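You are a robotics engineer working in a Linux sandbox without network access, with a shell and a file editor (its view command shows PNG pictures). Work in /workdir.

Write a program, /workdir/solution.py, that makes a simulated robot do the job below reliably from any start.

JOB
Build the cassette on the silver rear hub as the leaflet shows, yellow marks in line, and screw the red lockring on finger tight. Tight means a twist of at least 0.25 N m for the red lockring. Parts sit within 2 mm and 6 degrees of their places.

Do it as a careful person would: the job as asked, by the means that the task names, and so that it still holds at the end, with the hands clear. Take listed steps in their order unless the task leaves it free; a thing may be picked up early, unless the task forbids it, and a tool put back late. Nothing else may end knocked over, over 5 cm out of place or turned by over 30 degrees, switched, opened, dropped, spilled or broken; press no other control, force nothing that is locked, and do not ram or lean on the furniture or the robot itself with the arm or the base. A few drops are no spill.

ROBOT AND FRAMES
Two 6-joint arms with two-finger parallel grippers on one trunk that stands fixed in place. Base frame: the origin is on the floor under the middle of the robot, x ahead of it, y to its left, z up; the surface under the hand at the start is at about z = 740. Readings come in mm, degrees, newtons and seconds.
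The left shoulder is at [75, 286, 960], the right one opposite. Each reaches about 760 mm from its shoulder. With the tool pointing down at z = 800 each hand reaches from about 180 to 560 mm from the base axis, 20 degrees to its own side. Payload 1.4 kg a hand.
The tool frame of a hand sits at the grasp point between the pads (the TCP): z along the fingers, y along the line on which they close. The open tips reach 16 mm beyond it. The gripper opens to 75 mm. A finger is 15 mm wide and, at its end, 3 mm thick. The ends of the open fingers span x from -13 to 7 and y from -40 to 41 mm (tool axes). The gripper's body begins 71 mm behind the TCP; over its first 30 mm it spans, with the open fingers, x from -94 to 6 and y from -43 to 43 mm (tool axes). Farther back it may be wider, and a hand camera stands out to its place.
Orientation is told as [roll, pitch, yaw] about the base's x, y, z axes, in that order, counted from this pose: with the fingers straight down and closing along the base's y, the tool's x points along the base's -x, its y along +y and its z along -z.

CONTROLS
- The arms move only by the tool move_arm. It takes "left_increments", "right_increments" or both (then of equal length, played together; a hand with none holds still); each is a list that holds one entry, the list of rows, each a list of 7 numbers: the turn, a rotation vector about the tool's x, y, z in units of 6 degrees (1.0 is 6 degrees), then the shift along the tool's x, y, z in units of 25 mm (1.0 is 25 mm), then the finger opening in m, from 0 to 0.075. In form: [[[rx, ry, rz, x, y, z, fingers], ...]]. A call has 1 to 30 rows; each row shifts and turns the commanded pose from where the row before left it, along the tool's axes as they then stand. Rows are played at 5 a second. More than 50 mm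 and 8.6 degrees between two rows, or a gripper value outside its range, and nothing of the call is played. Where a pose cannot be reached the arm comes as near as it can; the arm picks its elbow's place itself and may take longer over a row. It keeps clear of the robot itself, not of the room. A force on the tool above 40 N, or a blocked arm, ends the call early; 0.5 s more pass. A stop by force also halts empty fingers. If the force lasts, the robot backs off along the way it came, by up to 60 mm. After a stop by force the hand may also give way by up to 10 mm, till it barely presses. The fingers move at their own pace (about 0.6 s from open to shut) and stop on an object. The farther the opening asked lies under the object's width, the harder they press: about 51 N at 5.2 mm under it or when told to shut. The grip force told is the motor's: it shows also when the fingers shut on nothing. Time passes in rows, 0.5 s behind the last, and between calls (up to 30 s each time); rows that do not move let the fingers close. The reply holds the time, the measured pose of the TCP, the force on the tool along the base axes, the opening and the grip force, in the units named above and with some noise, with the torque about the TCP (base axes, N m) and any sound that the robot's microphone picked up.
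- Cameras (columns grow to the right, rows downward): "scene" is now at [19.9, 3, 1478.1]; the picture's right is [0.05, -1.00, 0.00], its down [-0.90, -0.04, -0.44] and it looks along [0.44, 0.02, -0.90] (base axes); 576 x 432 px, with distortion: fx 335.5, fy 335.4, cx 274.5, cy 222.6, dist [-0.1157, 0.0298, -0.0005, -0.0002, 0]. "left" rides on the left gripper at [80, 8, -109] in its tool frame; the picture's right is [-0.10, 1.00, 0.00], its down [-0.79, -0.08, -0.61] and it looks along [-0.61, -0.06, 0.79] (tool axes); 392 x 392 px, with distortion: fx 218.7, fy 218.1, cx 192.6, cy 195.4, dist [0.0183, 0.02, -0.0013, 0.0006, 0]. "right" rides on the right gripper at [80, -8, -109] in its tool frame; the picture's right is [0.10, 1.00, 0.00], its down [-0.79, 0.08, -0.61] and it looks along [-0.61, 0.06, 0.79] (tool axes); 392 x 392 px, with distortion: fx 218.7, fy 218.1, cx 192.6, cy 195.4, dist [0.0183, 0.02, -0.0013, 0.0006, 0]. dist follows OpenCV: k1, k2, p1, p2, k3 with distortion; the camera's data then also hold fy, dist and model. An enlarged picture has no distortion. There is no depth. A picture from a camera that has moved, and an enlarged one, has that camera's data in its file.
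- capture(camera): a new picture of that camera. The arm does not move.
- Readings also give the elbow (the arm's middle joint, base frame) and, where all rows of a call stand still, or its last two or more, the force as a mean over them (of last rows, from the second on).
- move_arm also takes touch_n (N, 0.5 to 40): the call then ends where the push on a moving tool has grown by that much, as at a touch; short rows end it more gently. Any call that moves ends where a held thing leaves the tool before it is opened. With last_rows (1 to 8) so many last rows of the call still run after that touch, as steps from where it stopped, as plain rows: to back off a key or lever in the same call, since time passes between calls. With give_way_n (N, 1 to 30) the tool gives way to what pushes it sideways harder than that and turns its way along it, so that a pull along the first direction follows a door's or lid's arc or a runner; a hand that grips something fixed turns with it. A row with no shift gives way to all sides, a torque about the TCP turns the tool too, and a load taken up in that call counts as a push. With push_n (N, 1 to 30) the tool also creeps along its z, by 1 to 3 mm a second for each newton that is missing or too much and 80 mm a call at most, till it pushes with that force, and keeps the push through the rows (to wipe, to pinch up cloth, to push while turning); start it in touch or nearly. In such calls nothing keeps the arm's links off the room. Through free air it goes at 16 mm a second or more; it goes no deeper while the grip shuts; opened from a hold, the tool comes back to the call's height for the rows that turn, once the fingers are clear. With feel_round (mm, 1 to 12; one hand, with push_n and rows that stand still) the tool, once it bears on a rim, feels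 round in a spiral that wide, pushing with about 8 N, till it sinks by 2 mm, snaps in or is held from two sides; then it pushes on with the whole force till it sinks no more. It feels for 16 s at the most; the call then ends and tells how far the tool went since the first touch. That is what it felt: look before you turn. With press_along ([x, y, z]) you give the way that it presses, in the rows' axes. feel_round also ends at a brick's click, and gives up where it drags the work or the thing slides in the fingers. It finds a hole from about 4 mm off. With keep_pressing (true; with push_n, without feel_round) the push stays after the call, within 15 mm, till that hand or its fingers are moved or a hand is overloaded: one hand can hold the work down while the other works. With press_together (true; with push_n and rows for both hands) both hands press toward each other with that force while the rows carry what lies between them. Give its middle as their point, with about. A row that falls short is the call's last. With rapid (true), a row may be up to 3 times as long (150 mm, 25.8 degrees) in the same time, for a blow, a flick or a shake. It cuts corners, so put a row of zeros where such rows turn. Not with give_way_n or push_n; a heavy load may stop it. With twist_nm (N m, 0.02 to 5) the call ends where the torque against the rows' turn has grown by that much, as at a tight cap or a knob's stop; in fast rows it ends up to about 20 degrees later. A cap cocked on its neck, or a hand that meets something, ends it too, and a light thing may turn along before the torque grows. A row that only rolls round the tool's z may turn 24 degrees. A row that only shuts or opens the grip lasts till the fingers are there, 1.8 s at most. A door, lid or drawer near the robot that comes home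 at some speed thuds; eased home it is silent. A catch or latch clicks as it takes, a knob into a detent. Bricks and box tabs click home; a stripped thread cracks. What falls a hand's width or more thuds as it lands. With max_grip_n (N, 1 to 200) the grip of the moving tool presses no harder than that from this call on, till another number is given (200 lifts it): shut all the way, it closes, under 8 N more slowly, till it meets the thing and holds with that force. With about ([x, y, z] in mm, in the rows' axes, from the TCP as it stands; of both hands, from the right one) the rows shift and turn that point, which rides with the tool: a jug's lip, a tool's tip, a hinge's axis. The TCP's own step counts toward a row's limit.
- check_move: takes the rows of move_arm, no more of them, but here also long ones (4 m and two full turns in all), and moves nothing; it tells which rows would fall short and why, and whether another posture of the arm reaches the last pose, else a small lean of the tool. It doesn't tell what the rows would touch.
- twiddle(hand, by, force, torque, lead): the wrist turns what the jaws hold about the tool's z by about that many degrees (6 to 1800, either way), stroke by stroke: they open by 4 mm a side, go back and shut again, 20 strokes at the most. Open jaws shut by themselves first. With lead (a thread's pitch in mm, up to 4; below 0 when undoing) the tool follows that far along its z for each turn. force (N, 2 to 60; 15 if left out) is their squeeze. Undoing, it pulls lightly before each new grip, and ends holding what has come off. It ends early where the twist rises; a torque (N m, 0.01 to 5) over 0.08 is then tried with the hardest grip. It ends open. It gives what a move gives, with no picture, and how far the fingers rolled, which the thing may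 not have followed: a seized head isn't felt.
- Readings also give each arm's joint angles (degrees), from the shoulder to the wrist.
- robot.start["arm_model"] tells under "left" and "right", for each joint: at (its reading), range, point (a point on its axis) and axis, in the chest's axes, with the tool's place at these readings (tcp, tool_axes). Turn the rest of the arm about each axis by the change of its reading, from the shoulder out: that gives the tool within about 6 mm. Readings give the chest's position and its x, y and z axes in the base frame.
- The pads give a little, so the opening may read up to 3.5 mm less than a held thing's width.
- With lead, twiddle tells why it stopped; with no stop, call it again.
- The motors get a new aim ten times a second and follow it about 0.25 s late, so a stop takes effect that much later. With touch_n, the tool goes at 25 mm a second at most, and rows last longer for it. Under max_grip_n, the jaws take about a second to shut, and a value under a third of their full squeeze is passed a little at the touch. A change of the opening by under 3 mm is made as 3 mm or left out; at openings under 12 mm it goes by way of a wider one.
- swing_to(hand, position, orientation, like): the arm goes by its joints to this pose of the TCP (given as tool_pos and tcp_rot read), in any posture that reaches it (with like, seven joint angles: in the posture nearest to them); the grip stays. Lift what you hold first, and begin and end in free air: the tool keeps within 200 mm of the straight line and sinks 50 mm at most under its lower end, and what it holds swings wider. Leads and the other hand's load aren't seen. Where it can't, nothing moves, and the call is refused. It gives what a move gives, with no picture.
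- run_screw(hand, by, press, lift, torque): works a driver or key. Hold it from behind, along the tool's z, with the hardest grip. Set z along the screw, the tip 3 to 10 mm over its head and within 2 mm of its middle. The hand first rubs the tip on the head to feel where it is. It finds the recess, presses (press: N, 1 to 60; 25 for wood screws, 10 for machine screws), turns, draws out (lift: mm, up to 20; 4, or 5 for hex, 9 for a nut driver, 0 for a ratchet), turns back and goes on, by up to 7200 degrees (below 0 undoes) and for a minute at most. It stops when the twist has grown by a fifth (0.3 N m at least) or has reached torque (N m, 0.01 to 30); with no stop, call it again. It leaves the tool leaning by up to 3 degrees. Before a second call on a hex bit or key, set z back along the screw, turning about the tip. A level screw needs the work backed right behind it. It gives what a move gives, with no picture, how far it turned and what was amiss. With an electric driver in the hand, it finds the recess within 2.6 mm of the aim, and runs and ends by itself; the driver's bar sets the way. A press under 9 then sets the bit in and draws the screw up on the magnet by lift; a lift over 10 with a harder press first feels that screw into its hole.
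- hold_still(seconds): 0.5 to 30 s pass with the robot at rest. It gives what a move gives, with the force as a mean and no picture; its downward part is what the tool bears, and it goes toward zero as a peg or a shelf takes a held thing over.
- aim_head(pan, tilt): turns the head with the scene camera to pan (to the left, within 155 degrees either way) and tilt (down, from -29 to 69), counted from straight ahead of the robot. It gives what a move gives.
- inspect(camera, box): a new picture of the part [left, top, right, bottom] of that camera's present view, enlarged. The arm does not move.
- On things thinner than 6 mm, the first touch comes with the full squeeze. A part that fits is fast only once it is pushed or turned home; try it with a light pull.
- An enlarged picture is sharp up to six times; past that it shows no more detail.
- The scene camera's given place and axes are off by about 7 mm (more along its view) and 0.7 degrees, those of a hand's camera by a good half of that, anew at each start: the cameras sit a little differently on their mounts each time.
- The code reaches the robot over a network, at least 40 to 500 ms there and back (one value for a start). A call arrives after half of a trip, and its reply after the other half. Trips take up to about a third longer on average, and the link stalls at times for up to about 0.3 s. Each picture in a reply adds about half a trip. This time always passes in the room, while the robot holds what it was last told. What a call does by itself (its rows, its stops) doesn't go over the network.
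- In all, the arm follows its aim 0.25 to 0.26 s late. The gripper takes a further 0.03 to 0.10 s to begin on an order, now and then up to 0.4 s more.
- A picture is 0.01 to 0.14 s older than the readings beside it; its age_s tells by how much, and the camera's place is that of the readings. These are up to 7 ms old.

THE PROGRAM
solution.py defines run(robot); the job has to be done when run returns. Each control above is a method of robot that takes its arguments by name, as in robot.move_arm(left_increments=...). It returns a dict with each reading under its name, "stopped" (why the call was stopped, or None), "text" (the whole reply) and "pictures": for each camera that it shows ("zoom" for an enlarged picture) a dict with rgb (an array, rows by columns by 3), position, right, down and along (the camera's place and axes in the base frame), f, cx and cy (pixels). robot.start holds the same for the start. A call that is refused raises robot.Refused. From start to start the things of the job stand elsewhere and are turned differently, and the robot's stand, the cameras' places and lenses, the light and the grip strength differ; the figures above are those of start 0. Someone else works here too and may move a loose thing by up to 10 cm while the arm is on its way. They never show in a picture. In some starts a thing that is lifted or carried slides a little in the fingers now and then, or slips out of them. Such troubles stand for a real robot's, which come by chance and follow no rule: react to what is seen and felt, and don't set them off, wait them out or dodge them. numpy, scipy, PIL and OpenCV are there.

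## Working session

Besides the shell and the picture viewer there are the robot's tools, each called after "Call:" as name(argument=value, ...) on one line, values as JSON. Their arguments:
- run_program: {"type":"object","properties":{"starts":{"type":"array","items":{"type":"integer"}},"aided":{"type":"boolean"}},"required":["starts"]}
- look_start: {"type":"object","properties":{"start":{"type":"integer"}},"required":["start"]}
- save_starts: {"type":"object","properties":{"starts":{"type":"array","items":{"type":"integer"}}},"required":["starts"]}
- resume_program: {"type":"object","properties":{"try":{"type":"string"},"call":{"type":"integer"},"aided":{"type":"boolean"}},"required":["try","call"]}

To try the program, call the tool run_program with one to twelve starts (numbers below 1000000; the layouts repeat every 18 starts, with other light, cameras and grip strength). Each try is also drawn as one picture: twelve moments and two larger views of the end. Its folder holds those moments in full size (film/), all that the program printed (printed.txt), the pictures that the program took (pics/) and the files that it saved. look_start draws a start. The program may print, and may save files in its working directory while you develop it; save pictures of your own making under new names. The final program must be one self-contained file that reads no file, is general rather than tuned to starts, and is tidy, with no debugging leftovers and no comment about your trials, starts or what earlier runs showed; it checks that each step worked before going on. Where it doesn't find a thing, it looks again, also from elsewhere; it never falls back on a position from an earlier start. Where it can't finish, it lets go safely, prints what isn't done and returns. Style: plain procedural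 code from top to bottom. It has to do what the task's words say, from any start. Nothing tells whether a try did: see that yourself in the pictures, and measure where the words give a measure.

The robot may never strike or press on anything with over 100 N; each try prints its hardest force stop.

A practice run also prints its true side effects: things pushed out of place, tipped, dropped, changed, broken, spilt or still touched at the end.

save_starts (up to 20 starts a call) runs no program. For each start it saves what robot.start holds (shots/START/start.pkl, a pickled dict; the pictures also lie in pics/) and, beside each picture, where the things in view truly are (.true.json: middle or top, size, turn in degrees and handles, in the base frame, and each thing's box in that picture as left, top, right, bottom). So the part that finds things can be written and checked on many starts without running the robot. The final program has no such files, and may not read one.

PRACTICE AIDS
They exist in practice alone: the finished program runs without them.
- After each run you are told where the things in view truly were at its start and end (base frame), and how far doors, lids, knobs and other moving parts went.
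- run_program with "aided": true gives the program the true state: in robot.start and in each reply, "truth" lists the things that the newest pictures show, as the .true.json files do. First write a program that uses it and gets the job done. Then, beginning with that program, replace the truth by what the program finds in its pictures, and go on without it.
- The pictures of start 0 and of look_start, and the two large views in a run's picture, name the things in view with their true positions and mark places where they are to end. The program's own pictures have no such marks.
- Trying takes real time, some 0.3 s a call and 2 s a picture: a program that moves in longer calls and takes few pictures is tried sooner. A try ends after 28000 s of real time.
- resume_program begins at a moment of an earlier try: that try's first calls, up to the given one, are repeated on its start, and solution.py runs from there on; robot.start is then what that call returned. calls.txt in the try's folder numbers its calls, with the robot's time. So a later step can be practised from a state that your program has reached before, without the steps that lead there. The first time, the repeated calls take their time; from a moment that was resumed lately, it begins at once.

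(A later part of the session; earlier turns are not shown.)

```bash
cd /workdir; cat dev/src/50_looking.py dev/src/60_travel.py
```

```text
# ---------------------------------------------------------------- looking

TABLE_HEIGHT = 740.0
PLAN_HEIGHT = TABLE_HEIGHT + 31
WORK_AREA = (190, 690), (-560, 560)
SURE_SHARE = 0.42
FOUND_SHARE = 0.53
GOOD_SHARE = 0.68
CLEAR_MARK = 0.5
EDGE_ON = 0.15


def new_bench(robot):
    bench = SimpleNamespace(robot=robot, hands={name: new_hand(name) for name in SIDE}, lenses={}, hub=None, stack=[],
                            grasp=None, loose=None, parts=[], homes=[], missed=[], floor=TABLE_HEIGHT + 12)
    note_readings(bench, robot.start)
    for camera, picture in robot.start["pictures"].items():
        bench.lenses[camera] = make_view(picture, camera_pose(picture))
    for hand in bench.hands.values():
        hand.aim = hand.read
        hand.mount = hand.given_mount = relative(hand.read, bench.lenses[hand.name]["pose"])
    return bench


def eye_of(bench, camera):
    if camera == "scene":
        return bench.lenses["scene"]["pose"]
    return compose(true_pose(bench.hands[camera]), bench.hands[camera].mount)


def hidden_by_hands(bench, eye):
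    left, right = (hidden_by_hand(true_pose(hand), hand.width, eye) for hand in bench.hands.values())
    return lambda points: left(points) | right(points)


def look(bench, camera, centre, radius):
    """An enlarged view of the ball round centre."""
    lens = {**bench.lenses[camera], "pose": eye_of(bench, camera)}
    size = np.array(lens["image"].shape[1::-1], float)
    across = np.vstack([lens["pose"][1].T[:2], -lens["pose"][1].T[:2]])
    pixels = project(lens, centre + radius * across)
    half = size * np.clip((np.ptp(pixels, axis=0) / size).max() / 2, 1 / 12, 0.49)
    middle = np.clip(pixels.mean(0), half, size - half)
    box = [float(v) for v in (*(middle - half), *(middle + half))]
    picture = bench.robot.inspect(camera=camera, box=box)["pictures"]["zoom"]
    if camera != "scene":
        hand = bench.hands[camera]
        hand.read = compose(camera_pose(picture), inverse(hand.given_mount))
    view = make_view(picture, eye_of(bench, camera))
    return {**view, "hidden": hidden_by_hands(bench, view["pose"][0])}


def aim_head(bench, pan, tilt):
    note_readings(bench, bench.robot.aim_head(pan=pan, tilt=tilt))
    picture = bench.robot.capture(camera="scene")["pictures"]["scene"]
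    bench.lenses["scene"] = make_view(picture, camera_pose(picture))


def calibrate_camera(bench, hand):
    """Find from the open fingers how the hand's camera really sits."""
    hand.mount = hand.given_mount
    views = []
    for y in (-38, 38):
        view = look(bench, hand.name, compose(true_pose(hand), (np.array([3.0, y, 4.0]), np.eye(3)))[0], 22)
        views.append({**view, "pose": hand.given_mount, "hidden": None})
    guesses = [(depth * unit(hand.given_mount[0]), np.eye(3)) for depth in range(-12, 13, 2)]
    fits = [locate(views, finger_outline, guess, [5, 5, 5, 0.4, 0.4, 0.4], 10) for guess in guesses]
    tool, share = max(fits, key=lambda fit: fit[1])
    note("cal", share, tool[0], turn_vector(tool[1]))
    if share > 0.5:
        hand.mount = relative(tool, hand.given_mount)


def leeway(span):
    """Slack, span, depth and tilt for locating a thing that may be this far from where a hand is thought to be."""
    return [span] * 3 + [1.2 + span / 6] * 3, span, span / 2, span / 4


def take_bearings(hand, seen, known, span):
    """A thing of known pose was seen at another through this hand's camera: correct the hand's true pose."""
    away = difference(seen, known)
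    if norm(away[:3]) > 2 * span + 6 or norm(away[3:]) > span / 3 + 5:
        raise Trouble(f"the {hand.name} hand's camera and the scene camera disagree")
    learn_true_pose(hand, compose(known, relative(seen, true_pose(hand))))


def bearings_from_pedestal(bench, hand, home, part, span):
    """Correct the hand's true pose by a pedestal, if enough of that shows beside the part. Tells whether it did."""
    outline = pedestal_outline(home.kind)
    view = look(bench, hand.name, home.pose[0] - 10 * UP, 30 + span)
    view = hiding(view, [hidden_by_part(part.kind, part.pose, view["pose"][0])] if part else [])
    if visible_share(view, outline, home.pose) < 0.45:
        return False
    seen, share = locate([view], outline, home.pose, *leeway(span))
    note("pedestal", view, [(outline, seen)], share, visible_share(view, outline, seen), difference(seen, home.pose))
    found = share > FOUND_SHARE and visible_share(view, outline, seen) > 0.45
    if found:
        take_bearings(hand, seen, home.pose, span)
    return found


def plan_view(bench):
    """The work area from straight above at the parts' height, one pixel to the millimetre (rows along x)."""
    xs, ys = (np.arange(*span) for span in WORK_AREA)
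    points = np.stack(np.broadcast_arrays(xs[:, None], ys, PLAN_HEIGHT), -1).astype(float)
    plan, closest = np.zeros(points.shape, np.float32), np.full(points.shape[:2], np.inf)
    for x in np.linspace(*WORK_AREA[0], 5)[1::2]:
        for y in np.linspace(*WORK_AREA[1], 9)[1::2]:
            view = look(bench, "scene", np.array([x, y, PLAN_HEIGHT]), 135)
            pixels = project(view, points)
            distance = np.hypot(points[..., 0] - x, points[..., 1] - y)
            better = in_picture(view, pixels, 1) & (distance < closest)
            plan[better], closest[better] = sample(view["image"], pixels)[better], distance[better]
    return plan


def at_height(bench, spot, height):
    """Where a thing that shows at this spot of the plan view is, if it lies at that height."""
    eye = eye_of(bench, "scene")[0]
    return eye + (np.r_[spot, PLAN_HEIGHT] - eye) * (height - eye[2]) / (PLAN_HEIGHT - eye[2])


def peaks_of(score, count, apart):
    """The highest places of a score over the plan view, as (x, y)."""
    score, found = score.copy(), []
    for _ in range(count):
        row, column = np.unravel_index(score.argmax(), score.shape)
        found.append(np.array([row + WORK_AREA[0][0], column + WORK_AREA[1][0]], float))
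        score[max(row - apart, 0):row + apart, max(column - apart, 0):column + apart] = -np.inf
    return found


def disc_grid(radius):
    x, y = np.mgrid[-radius:radius + 1, -radius:radius + 1]
    return np.hypot(x, y), np.arctan2(y, x)


def correlate(image, kernel):
    return fftconvolve(image, kernel[::-1, ::-1], "same")


def teeth_score(plan, teeth):
    """How well a circle of that many teeth is centred on each place of the plan view."""
    radius, angle = disc_grid(int(radius_of(teeth)) + 2)
    band = (np.abs(radius - pitch_radius(teeth) + 1) < 2.5) * 1.0
    band /= band.sum()
    channels = np.moveaxis(np.log(plan + 10), 2, 0)
    kernel = band * np.exp(1j * teeth * angle)
    wave = sum(np.abs(correlate(c, kernel - band * kernel.sum())) ** 2 for c in channels)
    spread = sum(correlate(c * c, band) - correlate(c, band) ** 2 for c in channels)
    return wave / (spread + 0.003)


def ring_score(image, inner, outer):
    """How well a bright ring with these radii is centred on each place of the image."""
    image = cv2.GaussianBlur(image, (0, 0), 0.8)
    slope = cv2.Sobel(image, -1, 0, 1) + 1j * cv2.Sobel(image, -1, 1, 0)
    slope /= np.abs(slope) + 0.15
    radius, angle = disc_grid(int(outer) + 3)
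    bands = [np.exp(-0.5 * (radius - r) ** 2) for r in (inner, outer)]
    rising, falling = (correlate(slope, band / band.sum() * np.exp(-1j * angle)).real for band in bands)
    return rising - falling


def redness(image):
    return np.log((image[..., 0] + 10) / (image[..., 1] + 10))


def mark_turn(views, teeth, pose):
    """The turn that faces the sprocket's pose to its mark, and how much yellower it is there than where the pose
    faces now. The mark is a triangle, yellower and brighter than the metal on both sides of it. Glare can wash it
    out, but not the dark lettering that the larger sprockets have opposite it."""
    radii = (18.7, 19.6) if teeth == 11 else (20.5, 22.3, 24.0)
    mark = np.array([[(x, y + side * (x / 2 - 6), 0) for x in radii for y in (-0.6, 0, 0.6)] for side in (0, 1, -1)])
    lettering = np.array([[(x, y + side * 7.5, 0) for x in (-20.6, -21.4, -22.2) for y in np.linspace(-2.8, 2.8, 9)]
                          for side in (0, 1, -1)])
    turns = np.arange(teeth) * 360 / teeth
    yellow = bright = dark = 0
    for view in views:
        red, green, blue = np.moveaxis(colours(view, pose, np.array([mark @ about("z", t).T for t in turns])), -1, 0)
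        bright += np.median(np.sqrt(green + 10), axis=2)
        yellow += np.median(np.sqrt(green + 10) * (green - blue) / (red + green + blue + 30), axis=2)
        grey = np.sqrt(colours(view, pose, np.array([lettering @ about("z", t).T for t in turns]))[..., 1] + 10).mean(2)
        dark += np.clip(grey[:, 1:].min(1) - grey[:, 0], 0, 0.6) * (teeth >= 15)
    score = yellow + 0.2 * bright
    best = (score[:, 0] - score[:, 1:].max(1) + dark).argmax()
    return turns[best], yellow[best, 0] - yellow[0, 0]


def fit_part(views, kind, guess, slack, span, depth=0.0, tilt=0.0, clear_mark=None):
    """Find a part near its guessed pose. With clear_mark a sprocket may be turned any way,
    and its pose goes over to another tooth if the mark is at least that clear there."""
    outline, any_turn = part_outline(kind), kind in SPROCKETS and clear_mark is not None
    pose, share = locate(views, outline, guess, slack, span, depth, tilt, 180 / kind if any_turn else 0)
    if any_turn:
        angle, clear = mark_turn(views, kind, pose)
        note("mark", wrap(angle), clear)
        if angle and clear > clear_mark:
            pose, share = refine(views, outline, (pose[0], pose[1] @ about("z", angle)), slack, (2.5, 1.5, 1.5))
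    return pose, share


def fit_lying_part(bench, kind, place, depth):
    """Fit a part that lies level near place in the scene camera; gives its pose and the share matched.
    A sprocket seen before keeps its turn unless its mark clearly shows another."""
    view = look(bench, "scene", place, radius_of(kind) + 21)
    turns = [heading(part.pose[1]) for part in bench.parts if part.kind == kind]
    guess, clear_mark = (place, about("z", turns[0] if turns else 0)), CLEAR_MARK if turns else -np.inf
    pose, share = fit_part([view], kind, guess, [20, 20, depth, 1, 1, 30], 13, depth, 0, clear_mark)
    return (pose[0], about("z", heading(pose[1]))), share


def likeness(plan, kind):
    """How much each place of the plan view looks like the middle of such a part."""
    if kind in SPROCKETS:
        return teeth_score(plan, kind)
    if kind == "spacer":
        return ring_score(-np.log(plan.mean(2) + 10), 16.8, 21.8)
    return ring_score(redness(plan), 11.0, 20.5)


def find_parts(bench, plan, kinds):
    """Look for these parts at the likeliest places of the plan view; gives those that were found lying level."""
    found = []
    for kind in [kind for kind in (*SPROCKETS, "lockring", "spacer") if kind in kinds]:
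        sprockets = [part.pose[0][2] for part in found if part.kind in SPROCKETS]
        level, depth = (np.median(sprockets), 5) if len(sprockets) > 2 else (PLAN_HEIGHT, 15)
        wanted, fits = kinds.count(kind), []
        for spot in peaks_of(likeness(plan, kind), wanted + 8, 25):
            good = [pose for pose, share in fits if share > GOOD_SHARE]
            taken = any(norm(place[:2] - spot) < 35 for place, _ in good + [part.pose for part in found])
            on_hub = norm(at_height(bench, spot, bench.hub[0][2] - 30)[:2] - bench.hub[0][:2]) < 65
            if len(good) < wanted and not taken and not on_hub:
                fits.append(fit_lying_part(bench, kind, at_height(bench, spot, level), depth))
        for pose, share in sorted(fits, key=lambda fit: -fit[1])[:wanted]:
            note("found", kind, pose[0], heading(pose[1]), share)
            if share > (GOOD_SHARE if kind == "lockring" else FOUND_SHARE):
                found.append(SimpleNamespace(kind=kind, pose=pose))
    return found


def lies_on(part, home):
    return part.kind == home.kind and norm((part.pose[0] - home.pose[0])[:2]) < 12 and tilt_of(part.pose[1]) < 14


def at_home(bench, part):
    return not bench.homes or any(lies_on(part, home) for home in bench.homes)


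def empty_homes(bench):
    return [home for home in bench.homes if not any(lies_on(part, home) for part in bench.parts)]


def nearest(things, place):
    return min(things, key=lambda thing: norm(thing.pose[0] - place))


def rise_of(part):
    """How far the high side of a tipped part's rim lies over its middle."""
    return radius_of(part.kind) * norm(part.pose[1][2, :2])


def lowest_of(part):
    return part.pose[0][2] - rise_of(part) - height_of(part.kind) * part.pose[1][2, 2]


def find_hub(bench, plan):
    """The hub's pose, sought over the reddest broad patches of the plan view (its stand), or None."""
    outline = hub_outline(bench.stack)
    height, depth = (bench.hub[0][2], 1) if bench.hub else (TABLE_HEIGHT + 140, 20)
    red = (redness(plan) > np.log((plan[..., 1] + 10) / (plan[..., 2] + 10)) + 0.25).astype(np.float32)
    for spot in peaks_of(cv2.blur(red, (121, 121)), 3, 80):
        place = np.r_[spot + [10, 0], height]
        view = look(bench, "scene", place - 20 * UP, 75)
        pose, share = locate([view], outline, (place, about("z", 180)), [40, 40, depth, 1, 1, 20], 35, 0.75 * depth, 0, 30)
        if share > FOUND_SHARE:
            return pose
    return None
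# ---------------------------------------------------------------- ways through free air

SAFE_GAP = 18.0
LEAST_GAP = 11.0
ARMS_APART = 78.0
LEAFLET_STEPS = ((105, 50), (135, 120), (170, 260))


def part_posts(parts):
    return [(*part.pose[0][:2], part.pose[0][2] + rise_of(part) + 2, radius_of(part.kind)) for part in parts]


def pedestal_posts(bench):
    posts = []
    for home in empty_homes(bench):
        (x, y, seat), (radius, _, stub) = home.pose[0] - height_of(home.kind) * UP, pedestal_of(home.kind)
        posts += [(x, y, seat + STUB_HEIGHT, stub), (x, y, seat, radius)]
    return posts


def obstacles(bench, except_for=None):
    """Upright posts (x, y, top, radius) for the board, the parts, the empty pedestals, the hub and the leaflet."""
    posts = [(0, 0, bench.floor, 5000)] + part_posts(part for part in bench.parts if part is not except_for) + pedestal_posts(bench)
    if bench.hub is None:
        return np.array(posts + [(0, 0, TABLE_HEIGHT + 170, 5000)], float)
    x, y, top = bench.hub[0]
    posts += [(x, y, top + AXLE_HEIGHT, 18), (x, y, top - FREEHUB_LENGTH, 45)]
    posts += [(x + along, y + across, bench.floor + 15, 26) for along, across in product((-42, -14, 14, 42), repeat=2)]
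    posts += [(x, y, top + level, radius_of(kind)) for kind, level in stack_levels(bench.stack)]
    posts += [(x + behind + 5000, y, bench.floor + height, 5000) for behind, height in LEAFLET_STEPS]
    return np.array(posts, float)


def balls_of(hand, joints):
    """Balls for the arm and for what it holds."""
    balls = arm_balls(hand, joints, hand.opening)
    if hand.held is None:
        return balls
    place, axes = compose(pose_of(hand, joints), hand.held.grip)
    rim = np.vstack([polar(radius_of(hand.held.kind) * f, np.arange(0, 360, 30), -3) for f in (0.4, 0.7, 1.0)])
    return np.vstack([balls, np.column_stack([rim @ axes.T + place, np.full(len(rim), 4.0)])])


def straight_way(side, postures):
    """Postures that lead the tool in straight lines through these ones."""
    poses = [pose_at(side, joints) for joints in postures]
    between_them = [pose for a, b in zip(poses, poses[1:]) for pose in line(a, b, 20, 6)]
    return np.array(postures[:1] + [joints_for(side, pose) for pose in between_them])


def paced(side, postures):
    """One posture for each row along the way through these ones, eased at both ends."""
    fine = np.vstack([postures[0]] + [np.linspace(a, b, 2 + int(np.abs(b - a).max() / 10))[1:]
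                                      for a, b in zip(postures, postures[1:])])
    places = np.array([pose_at(side, joints)[0] for joints in fine])
    steps = np.maximum(np.abs(np.diff(fine, axis=0)).max(1) / 5, np.linalg.norm(np.diff(places, axis=0), axis=1) / 25)
    length = np.r_[0, np.cumsum(steps)]
    shares = np.linspace(0, 1, 3 + int(length[-1]))[1:]
    marks = length[-1] * (shares - 0.06 * np.sin(2 * np.pi * shares))
    return np.column_stack([np.interp(marks, length, angles) for angles in fine.T])


def raised(side, joints, lift):
    return joints_for(side, shifted(pose_at(side, joints), max(lift, 0) * UP))


def plain_ways(side, start, end):
    """Ways from one posture to another, straight or over a higher stop, shortest first."""
    low, high = (pose_at(side, joints)[0][2] for joints in (start, end))
    stops = [[]] + [[raised(side, (start + end) / 2, lift)] for lift in (40, 80, 130)]
    for height in TABLE_HEIGHT + np.array([130, 175, 220]):
        up, down = raised(side, start, height - low), raised(side, end, height - high)
        stops += [[up], [down], [up, down]]
    ways = [[start] + way + [end] for way in stops]
    return sorted([paced(side, straight_way(side, way)) for way in ways] + [paced(side, way) for way in ways], key=len)


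def roundabout_ways(side, start, end):
    """More and more roundabout ways from one posture to another."""
    random = np.random.default_rng(0)
    for spread in np.linspace(15, 70, 10):
        ways = [[start, raised(side, start, random.uniform(0, 120)), (start + end) / 2 + random.uniform(-spread, spread, 6),
                 raised(side, end, random.uniform(0, 60)), end] for _ in range(30)]
        yield from sorted((paced(side, way) for way in ways), key=len)


def free_way(bench, hand, start, end):
    """Postures, one for each row, that keep the arm clear of the things and of the other arm.
    Where an end of the way is close to something, the gap has to grow from there, the faster the better."""
    other = bench.hands[OTHER[hand.name]]
    posts, others = obstacles(bench), balls_of(other, joints_for(other.side, other.read))

    def gaps(joints):
        balls = balls_of(hand, joints)
        return np.array([min(gap_to_posts(balls, posts), gap_to_deck(balls), gap_between(balls, others)),
                         gap_between(balls[UNLADEN], others[UNLADEN]) - ARMS_APART + SAFE_GAP])

    near_start, near_end = gaps(start) - 3, gaps(end) - 3
    least_room = min(2.0, room_of(start) - 0.5, room_of(end) - 0.5)
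    plain = plain_ways(hand.side, start, end)
    for gap, growth, ways in ((SAFE_GAP, 3.5, plain), (SAFE_GAP, 2.0, plain), (SAFE_GAP, 1.5, roundabout_ways(hand.side, start, end)),
                              (LEAST_GAP, 2.0, plain), (SAFE_GAP, 0.3, plain), (LEAST_GAP, 1.0, roundabout_ways(hand.side, start, end))):
        for way in ways:
            grown = growth * np.arange(len(way))[:, None]
            needed = np.minimum(gap, np.minimum(near_start + grown, near_end + grown[::-1]))
            if all(room_of(joints) > least_room and (gaps(joints) > least).all() for joints, least in zip(way, needed)):
                note("tier", [(18, 3.5), (18, 2), (18, 1.5), (11, 2), (18, .3), (11, 1)].index((gap, growth)))
                return way
    raise Trouble(f"there is no free way for the {hand.name} arm")


def travel(bench, hand, pose, opening=None):
    """Take the hand to a true pose through free air. The fingers open wider only once it is there."""
    opening = hand.opening if opening is None else opening
    hand.opening = min(hand.opening, opening)
    way = [pose_at(hand.side, joints) for joints in free_way(bench, hand, joints_for(hand.side, hand.aim), posture_for(hand, pose))]
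    try:
        play(bench, hand, way + way[-1:] * 2, [hand.opening] * len(way) + [opening] * 2)
    finally:
        set_true_pose(hand, pose_of(hand, joints_for(hand.side, hand.read)))


def park(bench, hand):
    pose = np.array([270.0, 520.0 * hand.side, 990.0]), leaning(35 * hand.side, 10)
    if norm(true_pose(hand)[0] - pose[0]) > 40:
        travel(bench, hand, pose, hand.opening if hand.held else FULL_OPENING)
        settle(bench, hand, pose, trust=0.9)
```

```bash
cd /workdir; cat dev/src/70_grasps.py dev/src/80_picking.py dev/src/81_setting.py
```

```text
# ---------------------------------------------------------------- choosing a grasp
# Parts that fit between the fingers are taken by the rim. The wider sprockets are pinched by
# their faces where they overhang the pedestal: the hand comes in pitched, to clear the board.

TIP_DEPTH = {"spacer": 2.5, "lockring": -1.0, 11: 2.5, 13: 3.3, 15: 4.5, 17: 5.0}
FINGER_CORNER = np.array([7.0, 0.0, 16.0])
FINGER_FACE = np.array([(x, 0, z) for z in np.arange(16.0, -31, -1) for x in (7, 0.93 * z - 20)])
PINCH_OPENING = 22.0


def is_pinched(kind):
    return 2 * radius_of(kind) > FULL_OPENING


def rim_grasp(kind, azimuth, lean, depth):
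    """The tool's pose in the part's frame. The low corner of the leaning fingers reaches past the rim's
    lower edge by depth, and the rim meets them in the middle of their breadth."""
    height, slope = max(depth + rim_height_of(kind) / 2, 3.0), np.tan(np.radians(max(lean, 1)))
    corner = polar(height * slope - min(height * (slope + 1 / slope) / 2, 5.5), azimuth, -rim_height_of(kind) - depth)
    axes = leaning(azimuth, lean)
    return corner - axes @ FINGER_CORNER, axes


def pinch_depth(kind):
    return min(18.0, radius_of(kind) - 26)


def pinch_grasp(kind, azimuth, roll, skew, pitch):
    """The tool's pose in the part's frame, pitched about the middle of the pinch."""
    axes = leaning(azimuth, 90 - pitch) @ about("z", roll)
    middle = polar(pinch_depth(kind) / 2 - radius_of(kind), azimuth + skew, -0.9)
    return middle - axes @ [0, 0, 16 - pinch_depth(kind) / 2], axes


def askew_grip(grasp, askew):
    """A part's pose in the hand when it is turned this far against the grasp's hold."""
    return relative(grasp.hold, (np.zeros(3), about("z", askew)))


def opening_for(kind, take):
    """How wide the fingers come to the part: those of a pitched hand have to pass over and under its rim."""
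    if not is_pinched(kind):
        return min(FULL_OPENING, 2 * radius_of(kind) + 16)
    upward = take[1][:, 1] * np.sign(take[1][2, 1])
    for opening in np.arange(PINCH_OPENING, 50):
        upper, lower = (FINGER_FACE @ take[1].T + take[0] + side * opening / 2 * upward for side in (1, -1))
        upper, lower = (face[np.hypot(*face[:, :2].T) < radius_of(kind) + 1, 2] for face in (upper, lower))
        if (upper > 2.8).all() and (lower < -7.3).all():
            break
    return opening


def grasps_of(kind):
    """Ways to take and to hold the part: the tool's poses in its frame, how it is tipped on the hub
    to give the wrist room, and the way out in the hub's frame once it is let go. A sprocket that can
    only be taken askew of that hold is pinched anew on the hub."""
    if not is_pinched(kind):
        for azimuth, lean in product(range(0, 360, 10), range(0, 46, 5)):
            hold = rim_grasp(kind, azimuth, lean, TIP_DEPTH[kind])
            yield SimpleNamespace(hold=hold, takes=[(hold, 0, 0.3 * lean)], tip=np.eye(3), way_out=45 * UP)
        return
    for azimuth, roll, skew, tip in product(range(0, 360, 5), (90, -90), (0, -25, 25, -45, 45), (0, 2, 4)):
        steepness_cost = 0.4 + 0.025 * max(skew * np.sign(roll), 0)
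        takes = ((pinch_grasp(kind, azimuth - askew, roll, skew, pitch), askew,
                  steepness_cost * (pitch - 22) + 0.1 * abs(skew) + tip + 1.2 * abs(askew))
                 for askew, pitch in product((0, -18, 18), range(22, 53, 6)))
        yield SimpleNamespace(hold=pinch_grasp(kind, azimuth, roll, skew, 0), takes=takes,
                              tip=turn(polar(tip, azimuth + 90)), way_out=polar(-34, azimuth + skew / 2))


def backward_of(pose):
    """The level direction in which a leaning or pitched hand draws back."""
    along = pose[1][:, 2] - (pose[1][:, 0] if abs(pose[1][2, 1]) < 0.3 else 0)
    return -unit(along * [1, 1, 0])


def way_in(part, take):
    """Where the hand waits to look at the part, its last stop, and its pose for taking the part."""
    back = backward_of(take)
    if is_pinched(part.kind):
        shifts = 22 * UP + 32 * back, 3 * UP + (pinch_depth(part.kind) + 6) * back, 0
    else:
        shifts = 35 * UP, 12 * UP, 0
    return [compose(part.pose, shifted(take, shift)) for shift in shifts]


def release_height(bench, kind):
    """How low the part's underside is brought on the hub: the fingers have to stay clear of the stack."""
    if is_pinched(kind):
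        return stack_top(bench.stack) + 7
    return stack_top(bench.stack) + (3.5 if kind == "spacer" else max(1.0, TIP_DEPTH[kind] - 2.5))


def postures_for(hand, poses):
    """The joint angles for all these poses and the least room that they leave, or None."""
    postures, least = [], np.inf
    for pose in poses:
        postures.append(posture_for(hand, pose))
        least = min(least, room_of(postures[-1]))
        if least < 3:
            return None
    return postures, least


def share_in_sight(hand, kind, joints, place, eye):
    """How much of a part that is held at place is not hidden from the eye by the arm that holds it."""
    width = 2.0 if is_pinched(kind) else 2 * radius_of(kind)
    rim = place + polar(radius_of(kind) - 2, np.arange(0, 360, 20))
    by_arm = gap_to_sight(arm_balls(hand, joints, FULL_OPENING)[ARM], eye, place)
    return (1 - hidden_by_hand(pose_of(hand, joints), width, eye)(rim).mean()) * np.clip(0.5 + by_arm / 30, 0, 1)


def merit(room, gap, sight):
    return 14 * np.log(min(room, 16)) + 2 * min(gap, 6) + 10 * sight


def best_grasp(bench, hand, part, failed):
    """This hand's grasp that leaves the most room at the part and at the hub and is unlike a failed one, or None."""
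    posts, eye = obstacles(bench, part), eye_of(bench, "scene")[0]
    best = None
    for grasp in grasps_of(part.kind):
        at_hub = compose((bench.hub[0], bench.hub[1] @ grasp.tip), grasp.hold)
        lowest = shifted(at_hub, release_height(bench, part.kind) * UP)
        placing = postures_for(hand, [at_hub, shifted(at_hub, 35 * UP), lowest, shifted(lowest, bench.hub[1] @ grasp.way_out)])
        for take, askew, cost in grasp.takes if placing else []:
            at_part = compose(part.pose, take)
            promising = best is None or merit(placing[1], np.inf, 1) - cost > best.score
            taking = promising and postures_for(hand, [*way_in(part, take), shifted(at_part, 60 * UP)])
            if not taking:
                continue
            postures, opening = placing[0] + taking[0], opening_for(part.kind, take)
            gap = min(gap_to_posts(arm_balls(hand, joints, opening)[BODY], posts) for joints in postures[2:7])
            depth = opening / 2 * abs(at_part[1][2, 1]) - (at_part[0] + at_part[1] @ FINGER_CORNER - part.pose[0])[2]
            sight = share_in_sight(hand, part.kind, postures[0], bench.hub[0], eye)
            room = min(placing[1], taking[1])
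            again = failed is not None and norm(difference(take, failed.take)[3:]) < 9
            score = merit(room, gap, sight) - cost - 2 * max(depth - 18, 0) - 10 * again
            if gap > 1 and (best is None or score > best.score):
                best = SimpleNamespace(hand=hand, take=take, askew=askew, hold=grasp.hold, tip=grasp.tip,
                                       way_out=grasp.way_out, postures=postures, score=score)
                best.info = np.array([room, gap, sight, depth])  # note
    return best


def plan_grasp(bench, part, failed=None):
    """A grasp for the hand on the part's side of the hub, or else for the other one."""
    for hand in sorted(bench.hands.values(), key=lambda hand: hand.side * (bench.hub[0][1] - part.pose[0][1])):
        grasp = best_grasp(bench, hand, part, failed)
        if grasp:
            return grasp
    raise Trouble(f"neither hand can bring the {name_of(part.kind)} to the hub")


def watch_poses(hand, target):
    """Poses from which the hand's camera sees the target from the side, clear of its own fingers."""
    for azimuth, elevation, distance, roll in product(range(50, 131, 20), (30, 42, 54), (230, 290, 360), range(0, 360, 30)):
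        back = polar(np.cos(np.radians(elevation)), azimuth * hand.side, np.sin(np.radians(elevation)))
        right = unit(np.cross(UP, back))
        axes = np.column_stack([right, np.cross(-back, right), -back]) @ about("z", roll) @ about("x", -18)
        yield compose((target + distance * back, axes), inverse(hand.mount)), 0.12 * abs(azimuth - 85) + 0.03 * distance


def go_and_watch(bench, hand, target, postures=None):
    """Take this hand to where it sees the target while the other one stands still or goes through these postures."""
    posts, eye, other = obstacles(bench), eye_of(bench, "scene")[0], bench.hands[OTHER[hand.name]]
    workers = [arm_balls(other, joints, FULL_OPENING) for joints in postures or [joints_for(other.side, other.read)]]
    choices = []
    for pose, cost in watch_poses(hand, target):
        joints = posture_for(hand, pose)
        room = room_of(joints)
        if room > 8:
            balls = arm_balls(hand, joints, FULL_OPENING)
            gap = min(gap_to_posts(balls, posts), gap_between(balls, np.vstack(workers)) - ARMS_APART + 25)
            sight = min(gap_to_sight(workers[0][BODY], compose(pose, hand.mount)[0], target),
                        gap_to_sight(balls, eye, target) - 30)
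            there = norm(difference(pose, true_pose(hand))) < 30
            score = 0.5 * min(room, 16) + 0.3 * min(gap, 50) + 0.4 * min(sight, 40) - cost + 3 * there
            if gap > 25:
                choices.append((score, pose, there))
    if not choices:
        raise Trouble(f"the {hand.name} hand finds no place to watch from")
    _, pose, there = max(choices, key=lambda choice: choice[0])
    if not there:
        travel(bench, hand, pose, FULL_OPENING)
# ---------------------------------------------------------------- picking a part up

EMPTY_WIDTH = 0.25


def sight_part(bench, hand, part, span):
    """Look at a lying part with the hand's camera and correct the hand's true pose by it, or by its pedestal
    if the part shows edge on. A turn that is too large to be the hand's error is the part's own."""
    if facing(eye_of(bench, hand.name)[0], part.pose) < EDGE_ON:
        bearings_from_pedestal(bench, hand, nearest(bench.homes, part.pose[0]), part, span)
        return
    view = look(bench, hand.name, part.pose[0], radius_of(part.kind) + span + 4)
    seen, share = fit_part([view], part.kind, part.pose, *leeway(span))
    if span > 10 or share < GOOD_SHARE:
        seen, share = fit_part([view], part.kind, part.pose, *leeway(span), CLEAR_MARK)
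    note("sight", view, [(part_outline(part.kind), seen)], share, difference(seen, part.pose))
    if share < SURE_SHARE:
        raise Trouble(f"the {name_of(part.kind)} is not where it was")
    spin = heading(relative(part.pose, seen)[1])
    if abs(spin) > 1 + span / 4:
        part.pose = part.pose[0], part.pose[1] @ about("z", spin)
    take_bearings(hand, seen, part.pose, span)


def close_in(bench, hand, part, target, tolerance):
    """Settle at a pose beside the part, and correct it till the hand's camera agrees."""
    for attempt in range(14):
        settle(bench, hand, target)
        sight_part(bench, hand, part, 4)
        note("close_in", difference(target, true_pose(hand)))
        error = np.abs(target[0] - true_pose(hand)[0])
        if (error < np.multiply(tolerance, 1 + attempt / 20)).all():
            return
        if attempt and error.max() > 10:
            raise Trouble(f"something is in the {hand.name} hand's way to the {name_of(part.kind)}")
    raise Trouble(f"the {hand.name} hand doesn't come to rest at the {name_of(part.kind)}")


def take_by_rim(bench, hand, part, take):
    """Shut the fingers on the part's rim, coming in level if it barely fits between them. Gives its pose in the hand."""
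    _, last_stop, target = way_in(part, take)
    if hand.opening - 2 * radius_of(part.kind) < 8:
        beside = compose(part.pose, shifted(take, 18 * backward_of(take)))
        close_in(bench, hand, part, shifted(beside, 12 * UP), 3.0)
        close_in(bench, hand, part, beside, 1.2)
    else:
        close_in(bench, hand, part, last_stop, 3.0)
    close_in(bench, hand, part, target, [1.5, 1.5, 0.7])
    place, axes = relative(true_pose(hand), part.pose)
    play(bench, hand, [], 0.0, rest=5, max_grip_n=200)
    return place * [1, 0, 1], axes


def pinching(part, take):
    """The hand's poses and openings that tip a sprocket up to the fingers' pitch and shut on it before it slides."""
    back, pitch = backward_of(take), np.degrees(np.arcsin(-take[1][2, 2]))
    lever = take[0] + take[1][:, 2] * (16 - pinch_depth(part.kind) / 2) + 20 * back + 2 * UP
    angles = np.linspace(0, pitch, int(pitch / 4) + 1)
    poses = [compose(part.pose, shifted(take, turn(np.cross(back, UP) * angle) @ lever - lever + 2 * UP)) for angle in angles]
    return poses, np.r_[np.interp(angles[:-1], [0, 15, 19], [opening_for(part.kind, take), 10, 0]), 0]


def take_by_faces(bench, hand, part, take):
    close_in(bench, hand, part, way_in(part, take)[1], 2.0)
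    poses, openings = pinching(part, take)
    close_in(bench, hand, part, poses[0], 1.5)
    play(bench, hand, [reading_for(hand, pose) for pose in poses], openings, rest=4, max_grip_n=200)


def is_gripping(hand, kind):
    """Whether the shut fingers stand as far apart as this part holds them."""
    return EMPTY_WIDTH < hand.width < 3 if is_pinched(kind) else abs(hand.width + 2.3 - 2 * radius_of(kind)) < 3


def back_off(bench, hand, part, take):
    """Open the fingers and draw them away from a part on its pedestal, by the way they came."""
    if is_pinched(part.kind) and hand.opening == 0:
        poses, openings = pinching(part, take)
        play(bench, hand, [reading_for(hand, pose) for pose in poses[::-1]], openings[::-1])
    play(bench, hand, [], opening_for(part.kind, take), rest=3)
    waiting, last_stop, target = way_in(part, take)
    for pose in (last_stop, waiting):
        if norm(pose[0] - target[0]) > norm(true_pose(hand)[0] - target[0]):
            glide(bench, hand, pose)


def pick(bench, part, grasp):
    """Take the part off its pedestal and lift it."""
    hand, grip = grasp.hand, askew_grip(grasp, grasp.askew)
    try:
        settle(bench, hand, way_in(part, grasp.take)[0], trust=0.8)
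        sight_part(bench, hand, part, 6)
        if is_pinched(part.kind):
            take_by_faces(bench, hand, part, grasp.take)
        else:
            grip = take_by_rim(bench, hand, part, grasp.take)
        note("gripped", hand.width)
        if not is_gripping(hand, part.kind):
            raise Trouble(f"the fingers missed the {name_of(part.kind)}")
    except Trouble:
        back_off(bench, hand, part, grasp.take)
        raise
    hand.held = SimpleNamespace(kind=part.kind, grip=grip, grasp=grasp, yaw=0.0, home=part.pose, bearings=(hand.shift, hand.twist))
    bench.parts = [other for other in bench.parts if other is not part]
    play(bench, hand, [shifted(hand.aim, lift * UP) for lift in (3, 7, 12, 20, 30, 40)], rest=1)
    note("picked", hand.width, hand.force)
    if not is_gripping(hand, part.kind):
        raise Trouble(f"the {name_of(part.kind)} slipped out of the fingers")


def askew_of(held):
    """How far the part is turned in the fingers, against the grasp that was planned."""
    return heading(held.grasp.hold[1] @ held.grip[1])
# ---------------------------------------------------------------- setting a part down on its pedestal


def sight_over_home(bench, hand, home, span):
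    """Find the held part in the hand, and correct the hand's true pose by the pedestal or else by the scene camera."""
    kind = hand.held.kind
    part = SimpleNamespace(kind=kind, pose=compose(true_pose(hand), hand.held.grip))
    view = look(bench, hand.name, part.pose[0], radius_of(kind) + span + 4)
    seen, share = fit_part([view], kind, part.pose, *leeway(span))
    note("in hand", view, [(part_outline(kind), seen)], share, difference(seen, part.pose))
    if share > SURE_SHARE and facing(view["pose"][0], part.pose) > EDGE_ON:
        part.pose, hand.held.grip = seen, relative(true_pose(hand), seen)
    if not bearings_from_pedestal(bench, hand, home, part, span):
        view = look(bench, "scene", part.pose[0], radius_of(kind) + span + 8)
        seen, share = fit_part([view], kind, part.pose, [span, span, 1, 1, 1, 1], span)
        note("over home", view, [(part_outline(kind), seen)], share, visible_share(view, part_outline(kind), seen), difference(seen, part.pose))
        if share > SURE_SHARE and visible_share(view, part_outline(kind), seen) > 0.3:
            hand.shift = hand.shift + seen[0] - part.pose[0]


def set_down(bench, hand, home, tip, bore_finger=None):
    """Bring a part that is held by its edges onto its pedestal, as low as its tip or a finger in its bore allows."""
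    def over_home(lift):
        place, axes = compose((home.pose[0], home.pose[1] @ tip), inverse(hand.held.grip))
        rise = 1 + pedestal_of(home.kind)[0] * norm(tip[2, :2])
        if bore_finger is not None:
            rise = home.pose[0][2] - height_of(home.kind) + STUB_HEIGHT - (place + axes @ bore_finger)[2]
        return place + (lift + rise) * UP, axes

    travel(bench, hand, over_home(40))
    sight_over_home(bench, hand, home, 14)
    for lift in (22, 7) + (7, 0, 0) * 4:
        settle(bench, hand, over_home(lift))
        sight_over_home(bench, hand, home, 4)
        note("set down", lift, difference(true_pose(hand), over_home(0)))
        if not lift and norm((over_home(0)[0] - true_pose(hand)[0])[:2]) < 1.0:
            return


def put_back(bench, hand):
    """Set the part that was picked up down on its pedestal again."""
    held = hand.held
    part = SimpleNamespace(kind=held.kind, pose=(held.home[0], held.home[1] @ about("z", askew_of(held) - held.grasp.askew)))
    if is_pinched(held.kind):
        take = relative(part.pose, compose(held.home, held.grasp.take))
        lifted = pinching(part, take)[0][-1]
        travel(bench, hand, shifted(lifted, 40 * UP))
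        hand.shift, hand.twist = held.bearings
        for lift in (7, 7, 7, 0):
            settle(bench, hand, shifted(lifted, lift * UP))
    else:
        part.pose = nearest(bench.homes, part.pose[0]).pose[0], about("z", heading(part.pose[1]))
        set_down(bench, hand, part, np.eye(3))
        take = inverse(held.grip)
    hand.held = None
    bench.parts.append(part)
    back_off(bench, hand, part, take)
```

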